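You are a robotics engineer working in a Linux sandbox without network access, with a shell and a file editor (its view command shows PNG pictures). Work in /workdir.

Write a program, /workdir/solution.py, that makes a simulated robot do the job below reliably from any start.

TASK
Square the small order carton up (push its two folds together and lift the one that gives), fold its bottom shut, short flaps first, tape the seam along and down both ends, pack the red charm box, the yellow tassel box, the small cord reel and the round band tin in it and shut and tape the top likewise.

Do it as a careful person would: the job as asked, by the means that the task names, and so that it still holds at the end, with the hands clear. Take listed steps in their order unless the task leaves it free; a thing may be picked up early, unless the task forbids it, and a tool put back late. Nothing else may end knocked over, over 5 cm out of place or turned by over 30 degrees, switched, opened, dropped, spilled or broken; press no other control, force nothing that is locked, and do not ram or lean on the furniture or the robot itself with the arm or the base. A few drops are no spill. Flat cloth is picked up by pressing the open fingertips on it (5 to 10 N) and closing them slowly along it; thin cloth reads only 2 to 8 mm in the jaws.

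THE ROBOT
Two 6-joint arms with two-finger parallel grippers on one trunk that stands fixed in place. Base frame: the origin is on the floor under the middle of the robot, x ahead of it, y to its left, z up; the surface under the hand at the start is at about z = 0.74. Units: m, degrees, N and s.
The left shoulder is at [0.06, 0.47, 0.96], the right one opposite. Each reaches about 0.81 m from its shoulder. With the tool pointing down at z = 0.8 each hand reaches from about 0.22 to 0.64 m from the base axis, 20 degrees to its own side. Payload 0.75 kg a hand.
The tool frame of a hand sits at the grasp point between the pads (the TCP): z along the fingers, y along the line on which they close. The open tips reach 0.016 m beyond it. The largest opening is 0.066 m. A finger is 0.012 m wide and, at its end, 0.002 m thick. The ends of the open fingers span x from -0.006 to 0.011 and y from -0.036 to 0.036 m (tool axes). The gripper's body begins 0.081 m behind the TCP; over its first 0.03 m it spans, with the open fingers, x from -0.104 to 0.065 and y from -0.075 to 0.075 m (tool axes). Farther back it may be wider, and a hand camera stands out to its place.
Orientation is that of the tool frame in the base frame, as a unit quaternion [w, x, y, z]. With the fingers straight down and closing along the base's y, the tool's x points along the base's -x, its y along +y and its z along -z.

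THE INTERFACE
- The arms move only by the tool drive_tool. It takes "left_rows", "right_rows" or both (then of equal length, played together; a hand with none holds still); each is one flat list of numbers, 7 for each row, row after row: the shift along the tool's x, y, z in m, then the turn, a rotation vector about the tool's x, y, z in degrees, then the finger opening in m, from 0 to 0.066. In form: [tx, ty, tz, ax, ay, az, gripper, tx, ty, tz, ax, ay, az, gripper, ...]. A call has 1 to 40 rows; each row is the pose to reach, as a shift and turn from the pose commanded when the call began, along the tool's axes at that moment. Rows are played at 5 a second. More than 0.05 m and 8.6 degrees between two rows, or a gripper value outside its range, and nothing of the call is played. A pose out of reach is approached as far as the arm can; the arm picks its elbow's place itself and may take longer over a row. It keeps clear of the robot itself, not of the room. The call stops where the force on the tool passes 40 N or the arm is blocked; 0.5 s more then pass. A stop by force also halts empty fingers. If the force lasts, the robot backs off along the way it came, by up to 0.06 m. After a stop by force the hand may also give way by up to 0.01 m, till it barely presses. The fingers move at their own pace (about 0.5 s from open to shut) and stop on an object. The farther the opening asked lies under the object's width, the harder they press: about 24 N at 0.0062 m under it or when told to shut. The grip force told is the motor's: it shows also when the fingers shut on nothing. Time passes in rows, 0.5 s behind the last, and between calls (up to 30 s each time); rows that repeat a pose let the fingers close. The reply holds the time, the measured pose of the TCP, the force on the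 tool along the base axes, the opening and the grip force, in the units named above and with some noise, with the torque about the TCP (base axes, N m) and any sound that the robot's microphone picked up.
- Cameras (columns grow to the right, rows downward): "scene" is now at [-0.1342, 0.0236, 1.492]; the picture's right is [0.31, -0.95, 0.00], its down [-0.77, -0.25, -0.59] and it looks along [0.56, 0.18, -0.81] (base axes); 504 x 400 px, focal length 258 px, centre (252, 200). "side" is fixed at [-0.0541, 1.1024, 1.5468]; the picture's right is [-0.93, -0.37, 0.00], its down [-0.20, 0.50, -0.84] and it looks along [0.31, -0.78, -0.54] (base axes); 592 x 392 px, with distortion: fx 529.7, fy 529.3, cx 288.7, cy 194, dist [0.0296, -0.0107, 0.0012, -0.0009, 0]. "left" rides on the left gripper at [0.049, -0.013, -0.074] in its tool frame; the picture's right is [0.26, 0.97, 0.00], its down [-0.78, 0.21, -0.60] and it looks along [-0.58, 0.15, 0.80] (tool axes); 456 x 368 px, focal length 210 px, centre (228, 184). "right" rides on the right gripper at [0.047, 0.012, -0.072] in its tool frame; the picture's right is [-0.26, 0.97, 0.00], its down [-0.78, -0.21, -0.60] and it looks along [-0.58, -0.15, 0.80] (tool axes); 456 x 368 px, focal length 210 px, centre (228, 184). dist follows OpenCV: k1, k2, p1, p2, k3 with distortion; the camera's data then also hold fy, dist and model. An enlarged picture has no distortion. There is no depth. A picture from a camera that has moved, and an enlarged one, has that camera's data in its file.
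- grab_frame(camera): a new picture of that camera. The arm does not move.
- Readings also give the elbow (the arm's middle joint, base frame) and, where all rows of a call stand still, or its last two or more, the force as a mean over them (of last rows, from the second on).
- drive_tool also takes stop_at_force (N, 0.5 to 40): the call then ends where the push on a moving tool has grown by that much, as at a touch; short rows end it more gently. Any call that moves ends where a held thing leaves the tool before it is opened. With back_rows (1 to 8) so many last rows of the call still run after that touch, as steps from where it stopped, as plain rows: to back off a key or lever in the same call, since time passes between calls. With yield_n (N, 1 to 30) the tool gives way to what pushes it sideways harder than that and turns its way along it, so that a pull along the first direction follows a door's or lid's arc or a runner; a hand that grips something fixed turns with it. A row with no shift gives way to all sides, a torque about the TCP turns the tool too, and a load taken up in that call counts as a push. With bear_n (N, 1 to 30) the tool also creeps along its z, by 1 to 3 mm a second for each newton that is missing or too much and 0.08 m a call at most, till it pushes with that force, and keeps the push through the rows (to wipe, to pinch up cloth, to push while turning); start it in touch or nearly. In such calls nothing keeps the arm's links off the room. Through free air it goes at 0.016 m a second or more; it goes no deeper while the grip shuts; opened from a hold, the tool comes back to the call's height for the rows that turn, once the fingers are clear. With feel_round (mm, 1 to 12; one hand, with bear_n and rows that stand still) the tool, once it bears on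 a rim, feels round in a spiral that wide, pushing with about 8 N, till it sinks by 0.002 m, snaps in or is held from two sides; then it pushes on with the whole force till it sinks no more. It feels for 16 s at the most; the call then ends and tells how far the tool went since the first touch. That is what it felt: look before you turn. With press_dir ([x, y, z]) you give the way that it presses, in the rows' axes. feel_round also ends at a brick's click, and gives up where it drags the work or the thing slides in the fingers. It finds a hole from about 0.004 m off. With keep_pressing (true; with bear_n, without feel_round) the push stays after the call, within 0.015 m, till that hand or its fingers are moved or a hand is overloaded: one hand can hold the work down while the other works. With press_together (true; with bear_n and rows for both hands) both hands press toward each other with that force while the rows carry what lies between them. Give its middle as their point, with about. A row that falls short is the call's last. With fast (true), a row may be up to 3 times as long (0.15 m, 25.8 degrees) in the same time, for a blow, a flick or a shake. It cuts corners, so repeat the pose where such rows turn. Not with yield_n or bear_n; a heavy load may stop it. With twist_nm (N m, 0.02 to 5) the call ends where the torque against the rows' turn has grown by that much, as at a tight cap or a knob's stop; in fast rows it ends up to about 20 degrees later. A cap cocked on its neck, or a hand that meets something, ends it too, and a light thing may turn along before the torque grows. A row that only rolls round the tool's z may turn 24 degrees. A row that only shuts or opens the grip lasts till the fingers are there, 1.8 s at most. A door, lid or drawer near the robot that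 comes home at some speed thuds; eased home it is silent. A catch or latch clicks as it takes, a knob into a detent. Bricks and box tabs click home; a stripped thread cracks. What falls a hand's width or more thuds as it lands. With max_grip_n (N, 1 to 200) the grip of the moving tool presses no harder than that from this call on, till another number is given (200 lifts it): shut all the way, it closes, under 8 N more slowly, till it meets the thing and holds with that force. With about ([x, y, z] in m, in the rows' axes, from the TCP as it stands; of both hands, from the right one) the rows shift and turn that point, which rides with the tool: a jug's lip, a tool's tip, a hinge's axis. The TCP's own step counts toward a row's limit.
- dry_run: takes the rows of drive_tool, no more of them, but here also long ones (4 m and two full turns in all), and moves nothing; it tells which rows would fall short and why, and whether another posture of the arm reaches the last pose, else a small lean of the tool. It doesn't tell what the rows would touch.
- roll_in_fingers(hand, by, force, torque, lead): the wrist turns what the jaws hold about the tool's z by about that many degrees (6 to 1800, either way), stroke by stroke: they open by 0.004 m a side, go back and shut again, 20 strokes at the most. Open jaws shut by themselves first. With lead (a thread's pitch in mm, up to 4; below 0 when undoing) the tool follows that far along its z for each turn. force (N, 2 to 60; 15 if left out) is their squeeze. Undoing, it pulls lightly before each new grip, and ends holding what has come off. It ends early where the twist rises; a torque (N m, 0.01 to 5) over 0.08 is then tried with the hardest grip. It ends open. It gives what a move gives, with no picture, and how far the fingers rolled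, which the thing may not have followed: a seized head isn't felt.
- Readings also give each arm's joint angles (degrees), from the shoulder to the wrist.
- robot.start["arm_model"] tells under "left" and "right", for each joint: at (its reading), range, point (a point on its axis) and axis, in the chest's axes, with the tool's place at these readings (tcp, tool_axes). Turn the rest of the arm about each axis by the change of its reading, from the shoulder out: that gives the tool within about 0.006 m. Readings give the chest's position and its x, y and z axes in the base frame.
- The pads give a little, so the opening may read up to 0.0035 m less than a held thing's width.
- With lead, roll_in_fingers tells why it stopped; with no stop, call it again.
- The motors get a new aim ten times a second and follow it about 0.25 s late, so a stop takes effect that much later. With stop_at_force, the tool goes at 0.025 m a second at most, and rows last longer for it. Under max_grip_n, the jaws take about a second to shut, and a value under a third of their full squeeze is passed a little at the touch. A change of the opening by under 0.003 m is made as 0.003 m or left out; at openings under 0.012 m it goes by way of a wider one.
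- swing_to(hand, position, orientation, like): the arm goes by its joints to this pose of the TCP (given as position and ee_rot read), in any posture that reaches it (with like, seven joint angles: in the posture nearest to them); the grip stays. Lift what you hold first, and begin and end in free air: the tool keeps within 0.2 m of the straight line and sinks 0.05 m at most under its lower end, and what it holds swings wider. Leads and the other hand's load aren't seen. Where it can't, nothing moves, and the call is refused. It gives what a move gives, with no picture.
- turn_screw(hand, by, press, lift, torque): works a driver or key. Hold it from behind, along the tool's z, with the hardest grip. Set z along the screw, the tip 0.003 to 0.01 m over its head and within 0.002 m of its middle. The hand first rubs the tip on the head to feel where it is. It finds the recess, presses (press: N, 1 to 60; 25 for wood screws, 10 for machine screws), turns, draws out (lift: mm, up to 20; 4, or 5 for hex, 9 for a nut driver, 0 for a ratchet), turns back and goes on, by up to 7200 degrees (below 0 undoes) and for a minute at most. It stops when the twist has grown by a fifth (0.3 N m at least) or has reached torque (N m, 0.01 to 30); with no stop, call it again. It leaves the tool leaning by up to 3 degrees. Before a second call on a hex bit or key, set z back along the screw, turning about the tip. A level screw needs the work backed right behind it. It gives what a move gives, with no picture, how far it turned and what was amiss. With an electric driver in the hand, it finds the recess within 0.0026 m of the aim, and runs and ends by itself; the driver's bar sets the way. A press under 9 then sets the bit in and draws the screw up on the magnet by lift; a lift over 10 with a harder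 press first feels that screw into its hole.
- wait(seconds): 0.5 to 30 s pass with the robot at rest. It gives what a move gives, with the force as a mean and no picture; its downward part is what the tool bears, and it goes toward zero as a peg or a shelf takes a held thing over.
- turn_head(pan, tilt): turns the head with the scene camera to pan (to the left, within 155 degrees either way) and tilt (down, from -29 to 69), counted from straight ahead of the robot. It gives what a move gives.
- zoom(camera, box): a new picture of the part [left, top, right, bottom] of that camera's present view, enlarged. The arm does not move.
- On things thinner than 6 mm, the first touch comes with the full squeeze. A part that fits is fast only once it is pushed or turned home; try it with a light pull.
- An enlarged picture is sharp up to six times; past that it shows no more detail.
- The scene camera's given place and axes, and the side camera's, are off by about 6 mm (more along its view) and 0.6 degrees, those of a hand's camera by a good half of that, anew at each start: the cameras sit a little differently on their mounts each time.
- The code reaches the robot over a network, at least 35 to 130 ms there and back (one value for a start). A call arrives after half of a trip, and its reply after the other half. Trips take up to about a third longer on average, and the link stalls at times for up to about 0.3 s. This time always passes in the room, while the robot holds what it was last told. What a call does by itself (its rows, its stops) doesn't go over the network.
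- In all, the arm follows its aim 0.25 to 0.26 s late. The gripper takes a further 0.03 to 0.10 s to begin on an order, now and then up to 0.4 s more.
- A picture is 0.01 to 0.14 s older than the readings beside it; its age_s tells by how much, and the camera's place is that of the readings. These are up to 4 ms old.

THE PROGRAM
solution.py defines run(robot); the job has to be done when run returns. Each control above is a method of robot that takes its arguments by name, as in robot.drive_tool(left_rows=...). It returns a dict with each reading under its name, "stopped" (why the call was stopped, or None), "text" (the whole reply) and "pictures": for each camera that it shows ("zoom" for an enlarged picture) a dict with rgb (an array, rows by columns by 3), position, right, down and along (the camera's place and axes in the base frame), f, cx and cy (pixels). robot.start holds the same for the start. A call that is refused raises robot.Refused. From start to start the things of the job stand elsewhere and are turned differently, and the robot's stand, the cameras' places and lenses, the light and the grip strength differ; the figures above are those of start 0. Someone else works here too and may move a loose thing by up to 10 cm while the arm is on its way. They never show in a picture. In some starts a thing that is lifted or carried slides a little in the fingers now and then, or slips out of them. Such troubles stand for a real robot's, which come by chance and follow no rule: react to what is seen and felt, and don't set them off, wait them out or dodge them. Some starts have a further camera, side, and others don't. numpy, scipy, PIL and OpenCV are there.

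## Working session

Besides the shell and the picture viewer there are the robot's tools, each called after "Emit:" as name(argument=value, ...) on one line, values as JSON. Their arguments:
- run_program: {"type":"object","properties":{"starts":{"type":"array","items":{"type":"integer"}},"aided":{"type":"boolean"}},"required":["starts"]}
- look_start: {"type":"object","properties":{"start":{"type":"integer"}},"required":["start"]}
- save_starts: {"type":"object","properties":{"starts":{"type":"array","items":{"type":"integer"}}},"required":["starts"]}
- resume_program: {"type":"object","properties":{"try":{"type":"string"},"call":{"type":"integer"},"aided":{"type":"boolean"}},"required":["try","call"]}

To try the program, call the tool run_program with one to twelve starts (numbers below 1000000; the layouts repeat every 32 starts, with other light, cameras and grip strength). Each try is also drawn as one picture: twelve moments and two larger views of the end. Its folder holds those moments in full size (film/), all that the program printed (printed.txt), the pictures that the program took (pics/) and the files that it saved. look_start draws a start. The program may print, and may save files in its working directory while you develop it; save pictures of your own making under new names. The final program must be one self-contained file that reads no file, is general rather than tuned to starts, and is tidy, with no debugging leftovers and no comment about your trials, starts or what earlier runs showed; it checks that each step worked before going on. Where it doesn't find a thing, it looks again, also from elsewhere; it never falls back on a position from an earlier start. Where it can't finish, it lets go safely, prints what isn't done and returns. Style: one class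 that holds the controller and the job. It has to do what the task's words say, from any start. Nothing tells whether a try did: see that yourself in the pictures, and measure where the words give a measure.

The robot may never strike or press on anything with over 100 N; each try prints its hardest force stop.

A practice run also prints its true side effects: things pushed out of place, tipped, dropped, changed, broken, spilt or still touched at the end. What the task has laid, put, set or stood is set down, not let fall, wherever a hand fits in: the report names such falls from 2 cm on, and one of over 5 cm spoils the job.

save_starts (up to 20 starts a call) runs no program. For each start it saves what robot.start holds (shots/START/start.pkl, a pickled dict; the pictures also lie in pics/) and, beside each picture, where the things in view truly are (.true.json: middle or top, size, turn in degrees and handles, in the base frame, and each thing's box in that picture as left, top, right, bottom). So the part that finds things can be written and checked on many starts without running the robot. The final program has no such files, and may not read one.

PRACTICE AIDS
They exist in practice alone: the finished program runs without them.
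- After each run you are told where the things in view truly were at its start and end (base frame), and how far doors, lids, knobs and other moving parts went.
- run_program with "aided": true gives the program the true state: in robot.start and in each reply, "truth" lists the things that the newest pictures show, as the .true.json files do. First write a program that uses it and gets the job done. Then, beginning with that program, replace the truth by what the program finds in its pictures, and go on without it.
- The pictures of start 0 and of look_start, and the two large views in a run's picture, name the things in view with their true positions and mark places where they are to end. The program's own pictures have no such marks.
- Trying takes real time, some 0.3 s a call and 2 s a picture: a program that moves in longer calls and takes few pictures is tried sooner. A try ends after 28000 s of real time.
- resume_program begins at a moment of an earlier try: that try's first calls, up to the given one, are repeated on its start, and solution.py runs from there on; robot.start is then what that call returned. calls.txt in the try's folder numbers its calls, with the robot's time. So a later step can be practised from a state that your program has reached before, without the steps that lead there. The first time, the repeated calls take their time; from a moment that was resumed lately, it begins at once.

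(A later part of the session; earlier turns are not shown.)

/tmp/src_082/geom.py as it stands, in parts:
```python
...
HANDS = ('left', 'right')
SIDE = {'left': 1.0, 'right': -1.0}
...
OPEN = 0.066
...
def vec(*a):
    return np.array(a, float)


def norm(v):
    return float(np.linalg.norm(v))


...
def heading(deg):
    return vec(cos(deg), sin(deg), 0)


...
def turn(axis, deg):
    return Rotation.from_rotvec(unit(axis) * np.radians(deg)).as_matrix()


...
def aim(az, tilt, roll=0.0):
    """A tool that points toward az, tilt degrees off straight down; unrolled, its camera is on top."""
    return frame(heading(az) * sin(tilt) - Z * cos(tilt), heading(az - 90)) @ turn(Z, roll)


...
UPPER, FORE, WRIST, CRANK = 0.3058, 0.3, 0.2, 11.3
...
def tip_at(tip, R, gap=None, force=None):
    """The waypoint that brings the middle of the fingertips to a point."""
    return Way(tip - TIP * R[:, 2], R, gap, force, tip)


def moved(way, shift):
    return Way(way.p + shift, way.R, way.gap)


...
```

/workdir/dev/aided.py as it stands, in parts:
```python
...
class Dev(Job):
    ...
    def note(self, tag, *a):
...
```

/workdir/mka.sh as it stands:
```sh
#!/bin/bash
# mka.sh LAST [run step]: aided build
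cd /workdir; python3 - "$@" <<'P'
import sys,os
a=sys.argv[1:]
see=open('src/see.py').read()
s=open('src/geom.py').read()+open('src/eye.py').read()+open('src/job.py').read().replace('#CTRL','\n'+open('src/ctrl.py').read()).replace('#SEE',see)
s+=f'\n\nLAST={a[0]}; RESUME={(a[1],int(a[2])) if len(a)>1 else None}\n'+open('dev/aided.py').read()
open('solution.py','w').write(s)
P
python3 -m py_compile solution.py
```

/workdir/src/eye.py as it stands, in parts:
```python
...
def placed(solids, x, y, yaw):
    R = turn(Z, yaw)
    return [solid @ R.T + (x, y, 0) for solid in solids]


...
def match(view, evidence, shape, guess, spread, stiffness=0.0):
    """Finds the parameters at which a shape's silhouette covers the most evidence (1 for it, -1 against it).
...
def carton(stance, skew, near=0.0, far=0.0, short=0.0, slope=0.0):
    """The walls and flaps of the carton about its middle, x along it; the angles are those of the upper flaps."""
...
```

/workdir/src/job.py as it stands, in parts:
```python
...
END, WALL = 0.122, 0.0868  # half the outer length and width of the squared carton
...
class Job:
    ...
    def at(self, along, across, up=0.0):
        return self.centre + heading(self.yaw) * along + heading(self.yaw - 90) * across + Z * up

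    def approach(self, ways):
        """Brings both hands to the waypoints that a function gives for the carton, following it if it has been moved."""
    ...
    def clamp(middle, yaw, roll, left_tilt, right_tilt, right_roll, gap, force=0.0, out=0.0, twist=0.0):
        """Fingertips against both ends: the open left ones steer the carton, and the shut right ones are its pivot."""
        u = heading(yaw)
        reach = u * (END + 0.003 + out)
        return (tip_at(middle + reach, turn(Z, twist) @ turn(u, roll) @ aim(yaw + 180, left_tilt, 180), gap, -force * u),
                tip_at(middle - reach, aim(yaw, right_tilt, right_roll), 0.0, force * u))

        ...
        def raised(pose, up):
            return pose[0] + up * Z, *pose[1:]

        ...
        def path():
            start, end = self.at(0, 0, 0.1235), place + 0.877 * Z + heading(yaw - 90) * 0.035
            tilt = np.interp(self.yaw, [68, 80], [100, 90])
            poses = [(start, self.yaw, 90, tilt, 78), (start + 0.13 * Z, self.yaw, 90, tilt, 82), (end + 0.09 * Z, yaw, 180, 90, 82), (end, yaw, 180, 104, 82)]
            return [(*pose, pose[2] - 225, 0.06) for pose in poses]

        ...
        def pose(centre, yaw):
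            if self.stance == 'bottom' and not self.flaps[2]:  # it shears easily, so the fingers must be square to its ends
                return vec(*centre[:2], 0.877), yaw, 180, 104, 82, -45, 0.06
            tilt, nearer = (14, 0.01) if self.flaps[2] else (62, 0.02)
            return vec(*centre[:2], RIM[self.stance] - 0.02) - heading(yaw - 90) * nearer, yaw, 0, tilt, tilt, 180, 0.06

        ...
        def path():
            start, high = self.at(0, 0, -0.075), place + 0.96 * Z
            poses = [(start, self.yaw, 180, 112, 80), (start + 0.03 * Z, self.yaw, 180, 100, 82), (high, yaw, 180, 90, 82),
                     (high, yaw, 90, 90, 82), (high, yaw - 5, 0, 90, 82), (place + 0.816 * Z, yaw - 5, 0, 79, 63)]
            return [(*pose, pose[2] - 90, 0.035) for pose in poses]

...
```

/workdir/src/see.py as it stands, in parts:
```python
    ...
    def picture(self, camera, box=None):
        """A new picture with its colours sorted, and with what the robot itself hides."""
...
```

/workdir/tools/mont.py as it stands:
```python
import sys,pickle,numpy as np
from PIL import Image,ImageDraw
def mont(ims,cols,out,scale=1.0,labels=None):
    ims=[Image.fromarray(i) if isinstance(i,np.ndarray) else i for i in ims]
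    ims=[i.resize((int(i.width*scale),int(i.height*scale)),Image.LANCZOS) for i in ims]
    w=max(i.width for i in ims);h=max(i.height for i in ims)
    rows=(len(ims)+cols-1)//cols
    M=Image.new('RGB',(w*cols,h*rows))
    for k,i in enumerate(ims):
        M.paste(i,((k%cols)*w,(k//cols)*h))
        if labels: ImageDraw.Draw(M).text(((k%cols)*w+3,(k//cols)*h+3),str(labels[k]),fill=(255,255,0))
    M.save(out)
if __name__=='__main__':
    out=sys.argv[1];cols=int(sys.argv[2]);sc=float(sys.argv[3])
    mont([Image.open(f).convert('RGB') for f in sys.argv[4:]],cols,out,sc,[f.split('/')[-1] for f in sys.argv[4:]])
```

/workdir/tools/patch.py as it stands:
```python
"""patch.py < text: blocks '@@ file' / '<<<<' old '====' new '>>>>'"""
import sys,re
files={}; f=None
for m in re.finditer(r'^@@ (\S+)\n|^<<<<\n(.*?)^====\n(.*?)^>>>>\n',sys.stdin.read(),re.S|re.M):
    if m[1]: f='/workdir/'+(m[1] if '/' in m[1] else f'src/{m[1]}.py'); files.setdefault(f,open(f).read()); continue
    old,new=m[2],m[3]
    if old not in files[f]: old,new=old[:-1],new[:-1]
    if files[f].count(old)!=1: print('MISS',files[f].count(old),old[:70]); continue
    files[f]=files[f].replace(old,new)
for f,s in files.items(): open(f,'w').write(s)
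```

Emit:
resume_program(try="088_start14", call=92, aided=true)

```text
start 14: the program ran to its end; ended at 803 s after 783 calls; force stops 0; side effects: none; picture: runs/090_start14/film.png
truly, at the start (base frame, m): small order carton middle [0.482, 0.135, 0.742], turned -90.0 degrees; red charm box middle [0.356, 0.395, 0.758], turned 78.0 degrees; small order carton inside top [0.437, 0.135, 0.828], turned -90.0 degrees; yellow tassel box middle [0.612, 0.344, 0.756], turned 61.0 degrees; small cord reel middle [0.357, -0.196, 0.759], turned 33.0 degrees; round band tin middle [0.605, -0.202, 0.755], turned 65.0 degrees; small order carton left bottom flap middle [0.392, 0.17, 0.749], turned to 0.0 degrees (shut 90.0, open 0.0); small order carton left wall middle [0.482, 0.17, 0.749], turned to 2.0 degrees (shut 90.0, open 0.0); small order carton front bottom flap middle [0.388, 0.135, 0.742], turned to 0.0 degrees (shut 90.0, open 0.0); small order carton back bottom flap middle [0.388, -0.035, 0.752], turned to 0.0 degrees (shut 90.0, open 0.0); small order carton left top flap middle [0.572, 0.17, 0.749], turned to 0.0 degrees (shut 90.0, open 0.0); small order carton back wall middle [0.482, -0.035, 0.752], turned to 178.0 degrees (shut 90.0, open 0.0); small order carton front top flap middle [0.576, 0.135, 0.742], turned to 0.0 degrees (shut 90.0, open 0.0); small order carton back top flap middle [0.576, -0.035, 0.752], turned to 0.0 degrees (shut 90.0, open 0.0); red tape gun middle [0.511, -0.338, 0.769], turned 5.0 degrees
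truly, at the end (base frame, m): small order carton middle [0.3, -0.025, 0.876], turned -52.0 degrees; red charm box middle [0.356, 0.395, 0.758], turned 78.0 degrees; small order carton inside top [0.368, 0.029, 0.921], turned -52.0 degrees; yellow tassel box middle [0.612, 0.344, 0.756], turned 61.0 degrees; small cord reel middle [0.337, -0.508, 0.759], turned -75.0 degrees; round band tin middle [0.605, -0.202, 0.755], turned 65.0 degrees; small order carton right wall middle [0.45, -0.076, 0.876], turned to 82.3 degrees (shut 90.0, open 0.0); small order carton left wall middle [0.299, 0.115, 0.876], turned to 82.3 degrees (shut 90.0, open 0.0); small order carton right bottom flap middle [0.447, -0.071, 0.966], turned to 8.2 degrees (shut 90.0, open 0.0); small order carton left bottom flap middle [0.3, 0.115, 0.966], turned to 1.3 degrees (shut 90.0, open 0.0); small order carton right top flap middle [0.45, -0.076, 0.787], turned to -0.0 degrees (shut 90.0, open 0.0); small order carton left top flap middle [0.3, 0.115, 0.787], turned to 1.3 degrees (shut 90.0, open 0.0); small order carton back wall middle [0.449, 0.064, 0.876], turned to 97.7 degrees (shut 90.0, open 0.0); small order carton back bottom flap middle [0.45, 0.065, 0.97], turned to -1.4 degrees (shut 90.0, open 0.0); small order carton front bottom flap middle [0.299, -0.025, 0.97], turned to -1.4 degrees (shut 90.0, open 0.0); small order carton back top flap middle [0.448, 0.064, 0.783], turned to 0.8 degrees (shut 90.0, open 0.0)
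truly, parts that move: small order carton left bottom flap turns from 90 (shut) to 0 (open) degrees: 0 at the start, 0 to 13.6 on the way, 1.3 at the end; small order carton left wall turns from 90 (shut) to 0 (open) degrees: 2 at the start, 2 to 88.4 on the way, 82.3 at the end; small order carton front bottom flap turns from 90 (shut) to 0 (open) degrees: 0 at the start, -3.8 to 1.1 on the way, -1.4 at the end; small order carton back bottom flap turns from 90 (shut) to 0 (open) degrees: 0 at the start, -8.6 to 0 on the way, -1.4 at the end; small order carton left top flap turns from 90 (shut) to 0 (open) degrees: 0 at the start, 0 to 3.9 on the way, 1.3 at the end; small order carton back wall turns from 90 (shut) to 0 (open) degrees: 178 at the start, 91.6 to 178 on the way, 97.7 at the end; small order carton front top flap turns from 90 (shut) to 0 (open) degrees: 0 at the start, -1 to 0.8 on the way, -0 at the end; small order carton back top flap turns from 90 (shut) to 0 (open) degrees: 0 at the start, -0.3 to 0.8 on the way, 0.8 at the end
Trying again to fold the short bottom flaps, because the carton gave way instead of its short flaps.
Trying again to fold the short bottom flaps, because the hands do not hold the carton by its ends.
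Trying again to fold the short bottom flaps, because the hands do not hold the carton by its ends.
Trying again to fold the short bottom flaps, because the hands do not hold the carton by its ends.
```

```bash
cd /workdir; cut -c1-200 runs/090*/log.txt | head -30; python3 tools/mont.py view/a.png 4 0.7 $(ls runs/090*/pics/*_left.png runs/090*/pics/*_right.png | grep -v 000_ | sort | tail -4)
```

```text
## 3 stand the carton up @92
[95]   carton 2% E(-1,-3,0) wall85 d(9,3) yaw89 z742 t0 | [86, 0, 0]
   tips l [-5,-17,-9] 0.03
   tips r [-11,8,24] 0.07
   tips
[101|139] clamped : L e(-6,-7,2) F(-3,9,4) g60 R e(-5,6,-0) F(-2,-6,2) g0 | wall84 d(-2,7) yaw90 z742 t0 l<6,-38,-10> r<14,-36,-14>
[103|142] clamped : L e(-4,-5,-8) F(-1,8,-2) g60 R e(5,0,-5) F(2,-8,-1) g0 | wall84 pitch-11 d(-10,11) yaw91 z865 t3 l<6,-39,-12> r<18,-31,-9>
[105|147] clamped : L e(-3,-2,-2) F(0,7,-3) g60 R e(2,-2,-2) F(1,-8,1) g0 | wall83 pitch-64 d(-23,-187) yaw104 z968 t90 l<11,-42,-26> r<12,-30,39>
[110|152] clamped : L e(-0,-3,6) F(-1,5,2) g60 R e(2,-1,2) F(-0,-7,3) g0 | wall82 L0 R-0 F0 N1 pitch-44 d(-2,-1) yaw104 z891 t90 l<8,-42,-11> r<14,-26,37>
[112]   carton 5% E(6,5,4) wall88 L0 R-0 F0 N1 pitch-29 d(-12,-8) yaw103 z885 t89 | [84, 0, 0]
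[114]   carton 5% E(7,5,4) wall88 L0 R-0 F0 N1 pitch-29 d(-6,-3) yaw102 z885 t89 | [83, 1, 0]
[116]   carton 5% E(6,6,4) wall88 L0 R-0 F0 N1 pitch-27 d(-6,-5) yaw102 z885 t89 | [84, 0, 0]
[118]   carton 5% E(7,5,4) wall87 L0 R-0 F0 N1 pitch-28 d(-6,-5) yaw102 z885 t89 | [84, 1, 0]
[120]   carton 5% E(6,5,4) wall86 L0 R-0 F0 N1 pitch-27 d(-6,-5) yaw102 z885 t89 | [84, 0, 0]
[122]   carton 1% E(-4,-1,-0) wall87 R-0 L0 F0 N1 d(-21,-2) yaw103 z876 t90 | [93, 1, 1]
## 4 fold the short bottom flaps @122
[125]   carton 1% E(-4,-1,-0) wall87 L0 R-0 N1 F0 d(4,1) yaw103 z876 t90 | [93, 1, 1]
   tips l [2,-13,-11] 0.03
   tips r [12,27,30] 0.09
[129]   carton 2% E(-34,-12,-1) wall64 R23 L12 F-9 N-4 d(18,-6) yaw123 z876 t90 | [114, -3, -8]
!TROUBLE the carton gave way instead of its short flaps
[134]   carton 4% E(-40,-13,-1) wall59 L1 R8 N-1 d(29,-6) yaw130 z876 t90 | [119, 2, 0]
[138]   carton 3% E(-41,-13,-1) wall59 L1 R8 N-1 F-2 d(40,12) yaw130 z876 t90 | [119, 1, -1]
   tips l [8,-17,-5] 0.01
   tips r [-14,16,3] 0.06
   tips
[145|200] clamped : L e(-3,1,4) F(-1,2,-0) g60 R e(-16,17,-5) F(6,0,-2) g0 | wall82 R8 L1 F-1 N-1 d(10,-0) yaw129 z876 t90 l<7,2,-5> r<21,3,5>
[147|202] clamped : L e(1,5,6) F(1,-1,-2) g60 R e(-21,20,9) F(-3,-2,1) g0 | wall83 R8 L1 F-1 N-1 pitch-19 d(46,1) yaw136 z878 t88 l<9,-37,-11> r<24,3,5>
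[149|204] clamped : L e(152,131,41) F(-1,0,2) g60 R e(-14,11,3) F(2,1,-2) g0 | wall82 R8 N-1 F-1 L1 d(5,-17) yaw128 z876 t90 l<246,-191,-75> r<-29,25,26>
!TROUBLE the hands do not hold the carton by its ends
```

```bash
cd /workdir; ls runs/090*/pics | head -40 | tr '\n' ' ' | sed 's/[0-9a-z_]*.json //g'; sed -n '146,150p' runs/090*/calls.txt | cut -c1-150; python3 tools/mont.py view/a.png 4 0.7 $(ls runs/090*/pics/*_left.png runs/090*/pics/*_right.png | grep -v 000_ | sort | head -4)
```

```text
112_zoom.png 116_zoom.png 117_left.png 118_right.png 122_zoom.png 125_zoom.png 127_zoom.png 133_zoom.png 135_zoom.png 137_zoom.png 139_zoom.png 141_zoom.png 144_zoom.png 146_zoom.png 150_zoom.png 151_left.png 152_right.png 154_zoom.png 160_zoom.png 165_zoom.png 146 202.1 s drive_tool
147 202.1 s zoom
148 204.5 s drive_tool
149 204.5 s zoom
150 206.5 s drive_tool
```

View /workdir/view/a.png

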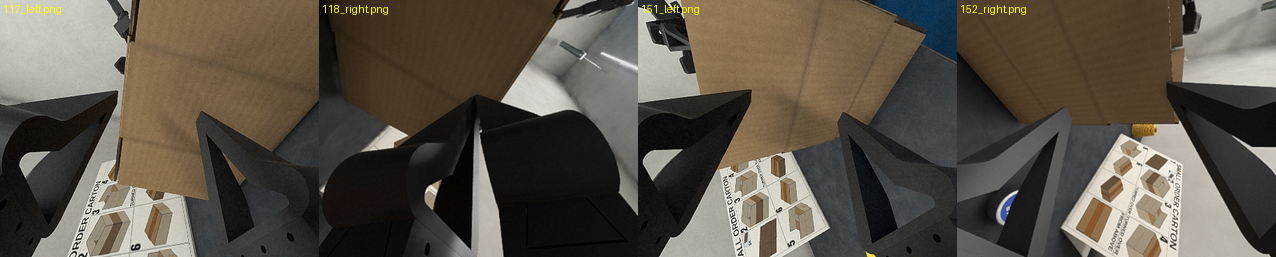

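```bash
cd /workdir; python3 tools/patch.py <<'P'
@@ see
<<<<
    def hand_error(self, hand):
        """How far a hand truly is from where it reads, by where its own camera sees the carton."""
        view, solids = self.picture(hand), placed(carton(self.stance, self.skew, *self.flaps), *self.centre[:2], self.yaw)
        evidence = view['kraft'] - 1.0 * (view['clear'] & (view['grey'] | view['blue']))
        shift, doubt = match(view, evidence, lambda *shift: [solid - shift for solid in solids], np.zeros(3), (0.008,) * 3, 150)
        self.note('tips', hand[0], np.array([heading(self.yaw), heading(self.yaw - 90), Z]) @ shift * 1000, doubt)
        return shift if doubt < 0.1 and norm(shift) < 0.04 else np.zeros(3)
====
    def locate_hands(self):
        """Corrects the readings of the fingertips by where each hand's own camera sees the carton."""
        for hand in HANDS:
            view, tip = self.picture(hand), self.tip(hand)
            faces = np.array(placed(carton(self.stance, self.skew, *self.flaps), *self.centre[:2], self.yaw)) - tip
            evidence = view['kraft'] - 1.0 * (view['clear'] & (view['grey'] | view['blue']))
            x, doubt = match(view, evidence, lambda *x: (faces - x[:3]) @ Rotation.from_rotvec(x[3:], degrees=True).as_matrix() + tip,
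                             np.zeros(6), (0.008, 0.008, 0.008, 2.5, 2.5, 2.5), 200)
            self.note('tips', hand[0], np.array([heading(self.yaw), heading(self.yaw - 90), Z]) @ x[:3] * 1000, x[3:], doubt)
            if doubt < 0.08 and norm(x[:3]) < 0.045:
                self.correct(hand, x[:3])
>>>>
@@ ctrl
<<<<
        return vec(*self.now[hand + '_position']), Rotation
====
        return self.error[hand] + self.now[hand + '_position'], Rotation
>>>>
<<<<
    def anchor(self, hand):
====
    def correct(self, hand, error):
        """Takes a hand to be this far from where it reads, till it next travels."""
        change, self.error[hand] = error - self.error[hand], error
        self.sent[hand], self.goal[hand] = (self.sent[hand][0] + change, self.sent[hand][1]), moved(self.goal[hand], change)

    def anchor(self, hand):
>>>>
<<<<
        if self.now[hand + '_joint angles'][5] < 0:
====
        self.correct(hand, np.zeros(3))
        if self.now[hand + '_joint angles'][5] < 0:
>>>>
@@ job
<<<<
        self.offset = {hand: (np.zeros(3), np.eye(3)) for hand in HANDS}
====
        self.offset = {hand: (np.zeros(3), np.eye(3)) for hand in HANDS}
        self.error = {hand: np.zeros(3) for hand in HANDS}
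>>>>
<<<<
            R = aim(self.yaw + 90 + 90 * SIDE[hand], tilt, 90 * SIDE[hand])
            return tip_at(self.at(SIDE[hand] * (END + out), SIDE[hand] * sway, up) + R[:, 1] * np.sign(R[2, 1]) * gap / 2 - error[hand], R, gap)
====
            slant = 11 * (self.stance == 'bottom')  # toward the side on which the fingertips grip, or the open carton shears away
            R = aim(self.yaw + 90 + 90 * SIDE[hand], tilt, 90 * SIDE[hand]) @ turn(Y, slant)
            return tip_at(self.at(SIDE[hand] * (END + out), SIDE[hand] * sway, up) + R[:, 1] * np.sign(R[2, 1]) * gap / 2, R, gap)
>>>>
<<<<
        error = dict.fromkeys(HANDS, 0)
        self.approach(partial(pair, 62, OPEN, 0.055, 0))
        error = {hand: self.hand_error(hand) for hand in HANDS}
====
        self.approach(partial(pair, 62, OPEN, 0.055, 0))
        self.locate_hands()
>>>>
<<<<
        self.approach(lambda: self.clamp(*raised(path()[0], 0.03), out=0.035))
        self.note('tips', *[self.hand_error(hand) for hand in HANDS][:0])
====
        self.approach(lambda: [way._replace(gap=0.06) for way in self.clamp(*raised(path()[0], 0.03), out=0.035)])
        self.locate_hands()
>>>>
@@ dev/aided.py
<<<<
self.hard = self.tr = 0; self.sounds = []
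====
self.hard = self.tr = 0; self.sounds = []; self.calls = 0
>>>>
P
sed -i 's/; self.calls = 0$//' dev/aided.py; grep -n "self.calls = 0" dev/aided.py | cut -c1-80; ./mka.sh 6 088_start14 3; echo ok
```

```text
12:        self.calls = 0; self.T = {}; self.seen = {}; self.out = open('log.txt
ok
```

Emit:
resume_program(try="088_start14", call=92, aided=true)

```text
start 14: the program ran to its end; ended at 240 s after 61 calls; force stops 0; side effects: none; picture: runs/091_start14/film.png
truly, at the start (base frame, m): small order carton middle [0.482, 0.135, 0.742], turned -90.0 degrees; red charm box middle [0.356, 0.395, 0.758], turned 78.0 degrees; small order carton inside top [0.437, 0.135, 0.828], turned -90.0 degrees; yellow tassel box middle [0.612, 0.344, 0.756], turned 61.0 degrees; small cord reel middle [0.357, -0.196, 0.759], turned 33.0 degrees; round band tin middle [0.605, -0.202, 0.755], turned 65.0 degrees; small order carton left bottom flap middle [0.392, 0.17, 0.749], turned to 0.0 degrees (shut 90.0, open 0.0); small order carton left wall middle [0.482, 0.17, 0.749], turned to 2.0 degrees (shut 90.0, open 0.0); small order carton front bottom flap middle [0.388, 0.135, 0.742], turned to 0.0 degrees (shut 90.0, open 0.0); small order carton back bottom flap middle [0.388, -0.035, 0.752], turned to 0.0 degrees (shut 90.0, open 0.0); small order carton left top flap middle [0.572, 0.17, 0.749], turned to 0.0 degrees (shut 90.0, open 0.0); small order carton back wall middle [0.482, -0.035, 0.752], turned to 178.0 degrees (shut 90.0, open 0.0); small order carton front top flap middle [0.576, 0.135, 0.742], turned to 0.0 degrees (shut 90.0, open 0.0); small order carton back top flap middle [0.576, -0.035, 0.752], turned to 0.0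 degrees (shut 90.0, open 0.0); red tape gun middle [0.511, -0.338, 0.769], turned 5.0 degrees
truly, at the end (base frame, m): small order carton middle [0.309, -0.013, 0.876], turned -70.0 degrees; red charm box middle [0.356, 0.395, 0.758], turned 78.0 degrees; small order carton inside top [0.39, 0.017, 0.921], turned -70.0 degrees; yellow tassel box middle [0.612, 0.344, 0.756], turned 61.0 degrees; small cord reel middle [0.337, -0.508, 0.759], turned -75.0 degrees; round band tin middle [0.605, -0.202, 0.755], turned 65.0 degrees; small order carton front bottom flap middle [0.341, -0.001, 0.953], turned to 53.4 degrees (shut 90.0, open 0.0); small order carton left bottom flap middle [0.362, 0.088, 0.917], turned to 97.7 degrees (shut 90.0, open 0.0); small order carton left wall middle [0.349, 0.129, 0.876], turned to 87.8 degrees (shut 90.0, open 0.0); small order carton back bottom flap middle [0.474, 0.042, 0.97], turned to 0.0 degrees (shut 90.0, open 0.0); small order carton right bottom flap middle [0.42, -0.059, 0.922], turned to 91.1 degrees (shut 90.0, open 0.0); small order carton back wall middle [0.474, 0.042, 0.876], turned to 92.2 degrees (shut 90.0, open 0.0); small order carton front top flap middle [0.309, -0.013, 0.783], turned to 0.2 degrees (shut 90.0, open 0.0); small order carton left top flap middle [0.349, 0.129, 0.787], turned to 0.0 degrees (shut 90.0, open 0.0); small order carton back top flap middle [0.473, 0.042, 0.783], turned to 0.5 degrees (shut 90.0, open 0.0)
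truly, parts that move: small order carton left bottom flap turns from 90 (shut) to 0 (open) degrees: 0 at the start, 0 to 160.9 on the way, 97.7 at the end; small order carton left wall turns from 90 (shut) to 0 (open) degrees: 2 at the start, 2 to 90.3 on the way, 87.8 at the end; small order carton front bottom flap turns from 90 (shut) to 0 (open) degrees: 0 at the start, 0 to 90.5 on the way, 53.4 at the end; small order carton back bottom flap turns from 90 (shut) to 0 (open) degrees: 0 at the start, 0 to 0 on the way, 0 at the end; small order carton left top flap turns from 90 (shut) to 0 (open) degrees: 0 at the start, 0 to 0 on the way, 0 at the end; small order carton back wall turns from 90 (shut) to 0 (open) degrees: 178 at the start, 89.7 to 178 on the way, 92.2 at the end; small order carton front top flap turns from 90 (shut) to 0 (open) degrees: 0 at the start, -2.8 to 1.8 on the way, 0.2 at the end; small order carton back top flap turns from 90 (shut) to 0 (open) degrees: 0 at the start, -1.9 to 3.4 on the way, 0.5 at the end
```

```bash
cd /workdir; cut -c1-190 runs/091*/log.txt | head -34
```

```text
## 3 stand the carton up @92
[95]   carton 2% E(-1,-3,0) wall85 d(9,3) yaw89 z742 t0 | [86, 0, 0]
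   tips l [-5,-10,-7] [2,-2,-4] 0.01
   tips r [-10,4,25] [0,-0,-4] 0.05
[102|141] clamped : L e(-8,-7,1) F(-4,9,4) g60 R e(-6,4,2) F(-2,-8,1) g0 | wall84 d(4,7) yaw90 z742 t0 l<1,-36,-13> r<6,-35,-16>
[104|144] clamped : L e(-4,-3,-7) F(0,10,-3) g60 R e(2,0,-5) F(1,-10,-2) g0 | wall85 pitch-9 d(-2,12) yaw90 z866 t2 l<2,-38,-14> r<9,-31,-12>
[106|149] clamped : L e(-6,-3,-1) F(-1,6,-3) g60 R e(1,-0,-1) F(3,-6,-0) g0 | wall77 pitch-23 d(-12,-176) yaw110 z963 t90 l<2,-37,-11> r<8,-4,11>
[111|154] clamped : L e(-3,-4,6) F(-4,6,4) g60 R e(2,-3,4) F(1,-9,3) g0 | wall76 L0 R-0 F0 N1 pitch-15 d(11,11) yaw110 z880 t90 l<2,-38,-9> r<8,-1,7>
[113]   carton 2% E(-17,-1,-2) wall78 L0 R-0 F0 N1 pitch-4 d(15,5) yaw109 z877 t90 | [101, 1, 2]
[115]   carton 2% E(-6,1,-0) wall85 L0 R-0 F0 d(-2,-1) yaw108 z877 t89 | [94, 1, 2]
[117]   carton 2% E(-2,3,-0) wall89 L0 R-0 F0 d(-2,-1) yaw109 z877 t89 | [90, 0, 2]
[119]   carton 1% E(1,2,0) wall90 L0 R-0 F0 d(-2,-2) yaw108 z877 t89 | [89, 0, 2]
[121]   carton 1% E(1,-0,-0) wall90 R-0 L0 F0 N1 d(1,-1) yaw109 z876 t90 | [90, 0, 1]
## 4 fold the short bottom flaps @121
[124]   carton 1% E(0,-0,-0) wall90 L0 R-0 N1 F0 d(-1,0) yaw109 z876 t90 | [90, 1, 1]
   tips l [0,-13,-2] [3,0,-1] 0.02
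   tips r [-6,11,12] [8,3,-5] 0.03
[128]   carton 1% E(0,-1,0) wall88 R26 L32 F0 N1 d(-12,1) yaw109 z876 t90 | [91, 2, 2]
[132|176] shorts in : L e(2,-4,7) F(-0,-1,5) g66 R e(7,-14,11) F(0,-3,6) g66 | wall89 R66 L84 F0 N1 d(-12,-4) yaw109 z876 t90
   STOP 134 in row 3 (right hand): the held thing left the tool r9,-10,1 F-0,2,1
   STOP 135 in row 7 (left hand): the held thing left the tool l2,-6,8 F-0,1,2
   STOP 136 in row 4 (left hand): the held thing left the tool l1,-5,6 F3,-1,2
[139|187] shorts bent : L e(-0,-4,5) F(3,-7,5) g20 R e(5,-2,7) F(1,1,8) g24 | wall89 L161 R149 F0 N1 pitch-4 d(-0,-2) yaw110 z877 t90
[142]   carton 1% E(-2,0,-0) wall88 L98 R93 F0 N1 d(5,-3) yaw110 z876 t90 | [92, 1, 2]
## 5 fold the near bottom flap @142
[145]   carton 2% E(-2,0,-1) wall88 N1 L98 F0 R93 d(2,-0) yaw110 z876 t90 | [92, 1, 2]
[147|217] held : L e(6,4,1) F(4,-2,1) g50 R e(-3,2,-2) F(0,-1,0) g0 | wall88 N1 L115 F0 R92 d(4,-1) yaw110 z877 t90
[149|222] near down : L e(3,4,2) F(0,1,-0) g50 R e(-0,-1,6) F(-3,-6,13) g0 | wall88 N90 L112 F0 R92 pitch-11 d(8,-3) yaw110 z878 t89
[153]   carton 2% E(-1,-2,-1) wall88 N53 L98 F0 R91 d(2,-4) yaw110 z876 t90 | [91, 53, 1]
```

```bash
cd /workdir; python3 tools/patch.py <<'P'
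@@ see
<<<<
        """Corrects the readings of the fingertips by where each hand's own camera sees the carton."""
        for hand in HANDS:
            view, tip = self.picture(hand), self.tip(hand)
====
        """Corrects the readings of the fingertips by where each hand's own camera sees the carton.

        A hand that is turned against its readings misses its place the more, the farther it points from straight down."""
        def shift(x):
            return x[:3] + np.cross(np.radians(x[3:]), WRIST * (self.pose(hand)[1][:, 2] + Z))

        for hand in HANDS:
            view, tip = self.picture(hand), self.tip(hand)
>>>>
<<<<
lambda *x: (faces - x[:3]) @ Rotation.from_rotvec(x[3:], degrees=True).as_matrix() + tip,
                             np.zeros(6), (0.008, 0.008, 0.008, 2.5, 2.5, 2.5), 200)
            self.note('tips', hand[0], np.array([heading(self.yaw), heading(self.yaw - 90), Z]) @ x[:3] * 1000, x[3:], doubt)
            if doubt < 0.08 and norm(x[:3]) < 0.045:
                self.correct(hand, x[:3])
====
lambda *x: (faces - shift(x)) @ Rotation.from_rotvec(x[3:], degrees=True).as_matrix() + tip,
                             np.zeros(6), (0.005, 0.005, 0.005, 3, 3, 3), 400)
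            self.note('tips', hand[0], np.array([heading(self.yaw), heading(self.yaw - 90), Z]) @ shift(x) * 1000, x[3:], doubt)
            if doubt < 0.08 and norm(shift(x)) < 0.045:
                self.correct(hand, shift(x))
>>>>
P
./mka.sh 99; cat tools/sum.py | head -40
```

```text
"""sum.py [run]: short digest of a run's logs"""
import sys,glob,re
N=sys.argv[1] if len(sys.argv)>1 else sorted(glob.glob('/workdir/runs/*'))[-1].split('/')[-1].split('_')[0]
for d in sorted(glob.glob(f'/workdir/runs/{N}_*')):
    try: L=open(d+'/log.txt').read().split('\n')
    except OSError: print(d,'no log'); continue
    out=[]; step=''; ins=''; st=''
    for i,l in enumerate(L):
        l=re.sub(r' z(876|792|742) t(90|0)','',l).replace('-0,','0,').replace('-0)','0)')
        if l.startswith('##'):
            if st and step.split('@')[0] in('2','3','4','6','9','14','16'): out.append(step.split('@')[0]+':'+st)
            step=l.split()[1]+l.split()[-1]; st=''; continue
        m=re.match(r'\[(\d+)\]   carton (.*)',l)
        if m:
            e=re.search(r'E\(([^)]*)\)',l)
            if 'BAD' in l or e and max(abs(int(x)) for x in e[1].split(','))>7: out.append(f'<{step} {m[1]} {m[2]}>')
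            st=','.join(x.replace('wall','w') for x in sorted(set(re.findall(r'wall\d+|[LRNF]-?\d\d+',l)))) or st
        elif 'thing' in l and 'BAD' in l: out.append('<'+step+' '+re.sub(' +',' ',l)+'>')
        elif 'STOP' in l and 'held thing' not in l or 'TEXT' in l or 'FAILED' in l or l.startswith('!') and 'stopped in' not in l: out.append('\n  '+step+' '+re.sub(r'out of reach, approached as far as the arm can: row \d+ ','OOR',l.strip())[:130])
        elif 'inside' in l: ins=re.sub(r' y-?\d+| t[0-4]\b','',l.split('wall')[0].strip())
        elif 'edge' in l: out.append(l.strip()[:9])
        elif 'aside' in l: out.append('a'+l.split()[2][0])
    seen=set(); out=[o for o in out if not (re.sub(r'\d+','',o)[:60] in seen and 'TEXT' in o or seen.add(re.sub(r'\d+','',o)[:60]))]
    print(d.split('/')[-1],' '.join(out),'END',step,ins)
```

Emit:
run_program(starts=[14,15,16,18,19,20,21,22,25,26], aided=true)

```text
start 14: the program ran to its end; ended at 1026 s after 694 calls; force stops 0; side effects: none; picture: runs/092_start14/film.png
truly, at the start (base frame, m): small order carton middle [0.482, 0.135, 0.742], turned -90.0 degrees; red charm box middle [0.356, 0.395, 0.758], turned 78.0 degrees; small order carton inside top [0.437, 0.135, 0.828], turned -90.0 degrees; yellow tassel box middle [0.612, 0.344, 0.756], turned 61.0 degrees; small cord reel middle [0.357, -0.196, 0.759], turned 33.0 degrees; round band tin middle [0.605, -0.202, 0.755], turned 65.0 degrees; small order carton left bottom flap middle [0.392, 0.17, 0.749], turned to 0.0 degrees (shut 90.0, open 0.0); small order carton left wall middle [0.482, 0.17, 0.749], turned to 2.0 degrees (shut 90.0, open 0.0); small order carton front bottom flap middle [0.388, 0.135, 0.742],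 turned to 0.0 degrees (shut 90.0, open 0.0); small order carton back bottom flap middle [0.388, -0.035, 0.752], turned to 0.0 degrees (shut 90.0, open 0.0); small order carton left top flap middle [0.572, 0.17, 0.749], turned to 0.0 degrees (shut 90.0, open 0.0); small order carton back wall middle [0.482, -0.035, 0.752], turned to 178.0 degrees (shut 90.0, open 0.0); small order carton front top flap middle [0.576, 0.135, 0.742], turned to 0.0 degrees (shut 90.0, open 0.0); small order carton back top flap middle [0.576, -0.035, 0.752], turned to 0.0 degrees (shut 90.0, open 0.0); red tape gun middle [0.511, -0.338, 0.769], turned 5.0 degrees
truly, at the end (base frame, m): small order carton middle [0.316, -0.201, 0.876], turned -38.0 degrees; red charm box middle [0.356, 0.395, 0.758], turned 78.0 degrees; small order carton inside top [0.369, -0.132, 0.921], turned -38.0 degrees; yellow tassel box middle [0.612, 0.344, 0.756], turned 61.0 degrees; small cord reel middle [0.335, -0.508, 0.759], turned -77.0 degrees; round band tin middle [0.605, -0.202, 0.755], turned 65.0 degrees; small order carton front bottom flap middle [0.343, -0.166, 0.927], turned to 90.4 degrees (shut 90.0, open 0.0); small order carton right bottom flap middle [0.434, -0.18, 0.922], turned to 92.2 degrees (shut 90.0, open 0.0); small order carton right wall middle [0.468, -0.208, 0.876], turned to 88.2 degrees (shut 90.0, open 0.0); small order carton back bottom flap middle [0.4, -0.1, 0.927], turned to 90.4 degrees (shut 90.0, open 0.0); small order carton left bottom flap middle [0.308, -0.086, 0.917], turned to 98.2 degrees (shut 90.0, open 0.0); small order carton front top flap middle [0.316, -0.201, 0.783], turned to 0.1 degrees (shut 90.0, open 0.0); small order carton right top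 flap middle [0.468, -0.208, 0.787], turned to -0.0 degrees (shut 90.0, open 0.0); red tape gun middle [0.515, -0.348, 0.769], turned 2.0 degrees; small order carton left wall middle [0.275, -0.059, 0.876], turned to 88.2 degrees (shut 90.0, open 0.0); small order carton back wall middle [0.426, -0.066, 0.876], turned to 91.8 degrees (shut 90.0, open 0.0)
truly, parts that move: small order carton left bottom flap turns from 90 (shut) to 0 (open) degrees: 0 at the start, 0 to 161.3 on the way, 98.2 at the end; small order carton left wall turns from 90 (shut) to 0 (open) degrees: 2 at the start, 2 to 135 on the way, 88.2 at the end; small order carton front bottom flap turns from 90 (shut) to 0 (open) degrees: 0 at the start, 0 to 90.5 on the way, 90.4 at the end; small order carton back bottom flap turns from 90 (shut) to 0 (open) degrees: 0 at the start, 0 to 90.4 on the way, 90.4 at the end; small order carton left top flap turns from 90 (shut) to 0 (open) degrees: 0 at the start, 0 to 1.5 on the way, 1.2 at the end; small order carton back wall turns from 90 (shut) to 0 (open) degrees: 178 at the start, 45 to 178 on the way, 91.8 at the end; small order carton front top flap turns from 90 (shut) to 0 (open) degrees: 0 at the start, -2.6 to 9.2 on the way, 0.1 at the end; small order carton back top flap turns from 90 (shut) to 0 (open) degrees: 0 at the start, -3 to 5.3 on the way, 2.7 at the end
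Trying again to tape the bottom, because the tape does not cover the seam and the near end.
Trying again to tape the bottom, because the tape does not cover the seam and the near end.
Trying again to tape the bottom, because stopped in row 24 (right hand): the arm was blocked.
Trying again to tape the bottom, because the tape does not cover the seam and the near end.

start 15: the program ran to its end; ended at 1232 s after 814 calls; force stops 3, the hardest at 49 N; side effects: order carton right top is still touched; picture: runs/092_start15/film.png
truly, at the start (base frame, m): red charm box middle [0.319, 0.254, 0.758], turned -122.0 degrees; small order carton inside top [0.387, 0.035, 0.828], turned -90.0 degrees; yellow tassel box middle [0.512, 0.346, 0.756], turned 95.0 degrees; small cord reel middle [0.343, -0.303, 0.759], turned -100.0 degrees; round band tin middle [0.452, -0.325, 0.755], turned -90.0 degrees; small order carton back bottom flap middle [0.338, -0.135, 0.752], turned to 0.0 degrees (shut 90.0, open 0.0); small order carton left bottom flap middle [0.342, 0.07, 0.749], turned to 0.0 degrees (shut 90.0, open 0.0); small order carton right bottom flap middle [0.342, -0.17, 0.745], turned to -0.0 degrees (shut 90.0, open 0.0); small order carton front bottom flap middle [0.338, 0.035, 0.742], turned to 0.0 degrees (shut 90.0, open 0.0); small order carton back wall middle [0.432, -0.135, 0.752], turned to 178.0 degrees (shut 90.0, open 0.0); small order carton left wall middle [0.432, 0.07, 0.749], turned to 2.0 degrees (shut 90.0, open 0.0); small order carton right wall middle [0.432, -0.17, 0.745], turned to 2.0 degrees (shut 90.0, open 0.0); small order carton left top flap middle [0.522, 0.07, 0.749], turned to 0.0 degrees (shut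 90.0, open 0.0); small order carton back top flap middle [0.526, -0.135, 0.752], turned to 0.0 degrees (shut 90.0, open 0.0); small order carton right top flap middle [0.522, -0.17, 0.745], turned to -0.0 degrees (shut 90.0, open 0.0); small order carton front top flap middle [0.526, 0.035, 0.742], turned to 0.0 degrees (shut 90.0, open 0.0)
truly, at the end (base frame, m): small order carton middle [0.516, 0.038, 0.792], turned -82.0 degrees; red charm box middle [0.393, 0.043, 0.764], turned 98.0 degrees; small order carton inside top [0.43, 0.026, 0.748], turned -82.0 degrees; yellow tassel box middle [0.464, 0.062, 0.763], turned -79.0 degrees; small cord reel middle [0.4, 0.018, 0.8], turned -65.0 degrees; round band tin middle [0.44, 0.092, 0.794], turned 19.0 degrees; small order carton right top flap middle [0.447, -0.092, 0.882], turned to 2.1 degrees (shut 90.0, open 0.0); small order carton left top flap middle [0.413, 0.147, 0.882], turned to 1.4 degrees (shut 90.0, open 0.0); small order carton right wall middle [0.447, -0.093, 0.792], turned to 90.6 degrees (shut 90.0, open 0.0); small order carton left wall middle [0.413, 0.148, 0.792], turned to 90.6 degrees (shut 90.0, open 0.0); small order carton front top flap middle [0.513, 0.038, 0.886], turned to 4.3 degrees (shut 90.0, open 0.0); small order carton right bottom flap middle [0.441, -0.051, 0.746], turned to 90.1 degrees (shut 90.0, open 0.0); small order carton left bottom flap middle [0.418, 0.105, 0.745], turned to 89.7 degrees (shut 90.0, open 0.0); small order carton back top flap middle [0.313, 0.012, 0.874], turned to -45.0 degrees (shut 90.0, open 0.0); small order carton back wall middle [0.344, 0.016, 0.792], turned to 89.4 degrees (shut 90.0, open 0.0); small order carton front bottom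 flap middle [0.473, 0.032, 0.742], turned to 90.0 degrees (shut 90.0, open 0.0)
truly, parts that move: small order carton back bottom flap turns from 90 (shut) to 0 (open) degrees: 0 at the start, -4.7 to 90.5 on the way, 90 at the end; small order carton left bottom flap turns from 90 (shut) to 0 (open) degrees: 0 at the start, 0 to 155.5 on the way, 89.7 at the end; small order carton right bottom flap turns from 90 (shut) to 0 (open) degrees: -0 at the start, -0 to 155.7 on the way, 90.1 at the end; small order carton front bottom flap turns from 90 (shut) to 0 (open) degrees: 0 at the start, -3.6 to 90.5 on the way, 90 at the end; small order carton back wall turns from 90 (shut) to 0 (open) degrees: 178 at the start, 45 to 178 on the way, 89.4 at the end; small order carton left wall turns from 90 (shut) to 0 (open) degrees: 2 at the start, 2 to 135 on the way, 90.6 at the end; small order carton right wall turns from 90 (shut) to 0 (open) degrees: 2 at the start, 2 to 135 on the way, 90.6 at the end; small order carton left top flap turns from 90 (shut) to 0 (open) degrees: 0 at the start, 0 to 2.3 on the way, 1.4 at the end
Trying again to square the carton, because the fold did not give.
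Trying again to square the carton, because the fold did not give.
Trying again to square the carton, because the fold did not give.
Trying again to tape the bottom, because the tape does not cover the seam and the near end.
Trying again to fold the short top flaps, because the carton gave way instead of its short flaps.
Trying again to fold the short top flaps, because stopped in row 7 (left hand): the force on the tool passed its limit at 41 N (the readings are from after the stop).
Trying again to fold the short top flaps, because stopped in row 2 (left hand): the force on the tool passed its limit at 48 N (the readings are from after the stop).
Trying again to fold the short top flaps, because stopped in row 2 (left hand): the force on the tool passed its limit at 49 N (the readings are from after the stop).

start 16: the program ran to its end; ended at 1179 s after 749 calls; force stops 0; side effects: none; picture: runs/092_start16/film.png
truly, at the start (base frame, m): small order carton middle [0.385, 0.162, 0.742], turned -84.0 degrees; red charm box middle [0.332, 0.384, 0.758], turned -144.0 degrees; small order carton inside top [0.341, 0.158, 0.828], turned -84.0 degrees; yellow tassel box middle [0.538, 0.353, 0.756], turned -11.0 degrees; small cord reel middle [0.287, -0.213, 0.759], turned 17.0 degrees; round band tin middle [0.43, -0.17, 0.755], turned 161.0 degrees; small order carton back bottom flap middle [0.309, -0.016, 0.752], turned to 0.0 degrees (shut 90.0, open 0.0); small order carton back wall middle [0.402, -0.007, 0.752], turned to 178.0 degrees (shut 90.0, open 0.0); small order carton back top flap middle [0.495, 0.002, 0.752], turned to 0.0 degrees (shut 90.0, open 0.0); small order carton front bottom flap middle [0.292, 0.153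, 0.742], turned to 0.0 degrees (shut 90.0, open 0.0); small order carton left bottom flap middle [0.292, 0.188, 0.749], turned to 0.0 degrees (shut 90.0, open 0.0); small order carton left wall middle [0.382, 0.197, 0.749], turned to 2.0 degrees (shut 90.0, open 0.0); small order carton front top flap middle [0.479, 0.171, 0.742], turned to 0.0 degrees (shut 90.0, open 0.0); small order carton left top flap middle [0.471, 0.206, 0.749], turned to 0.0 degrees (shut 90.0, open 0.0); carton leaflet middle [0.682, 0.056, 0.873], turned -91.0 degrees; white yarn cone middle [0.657, 0.55, 0.807], turned 90.0 degrees
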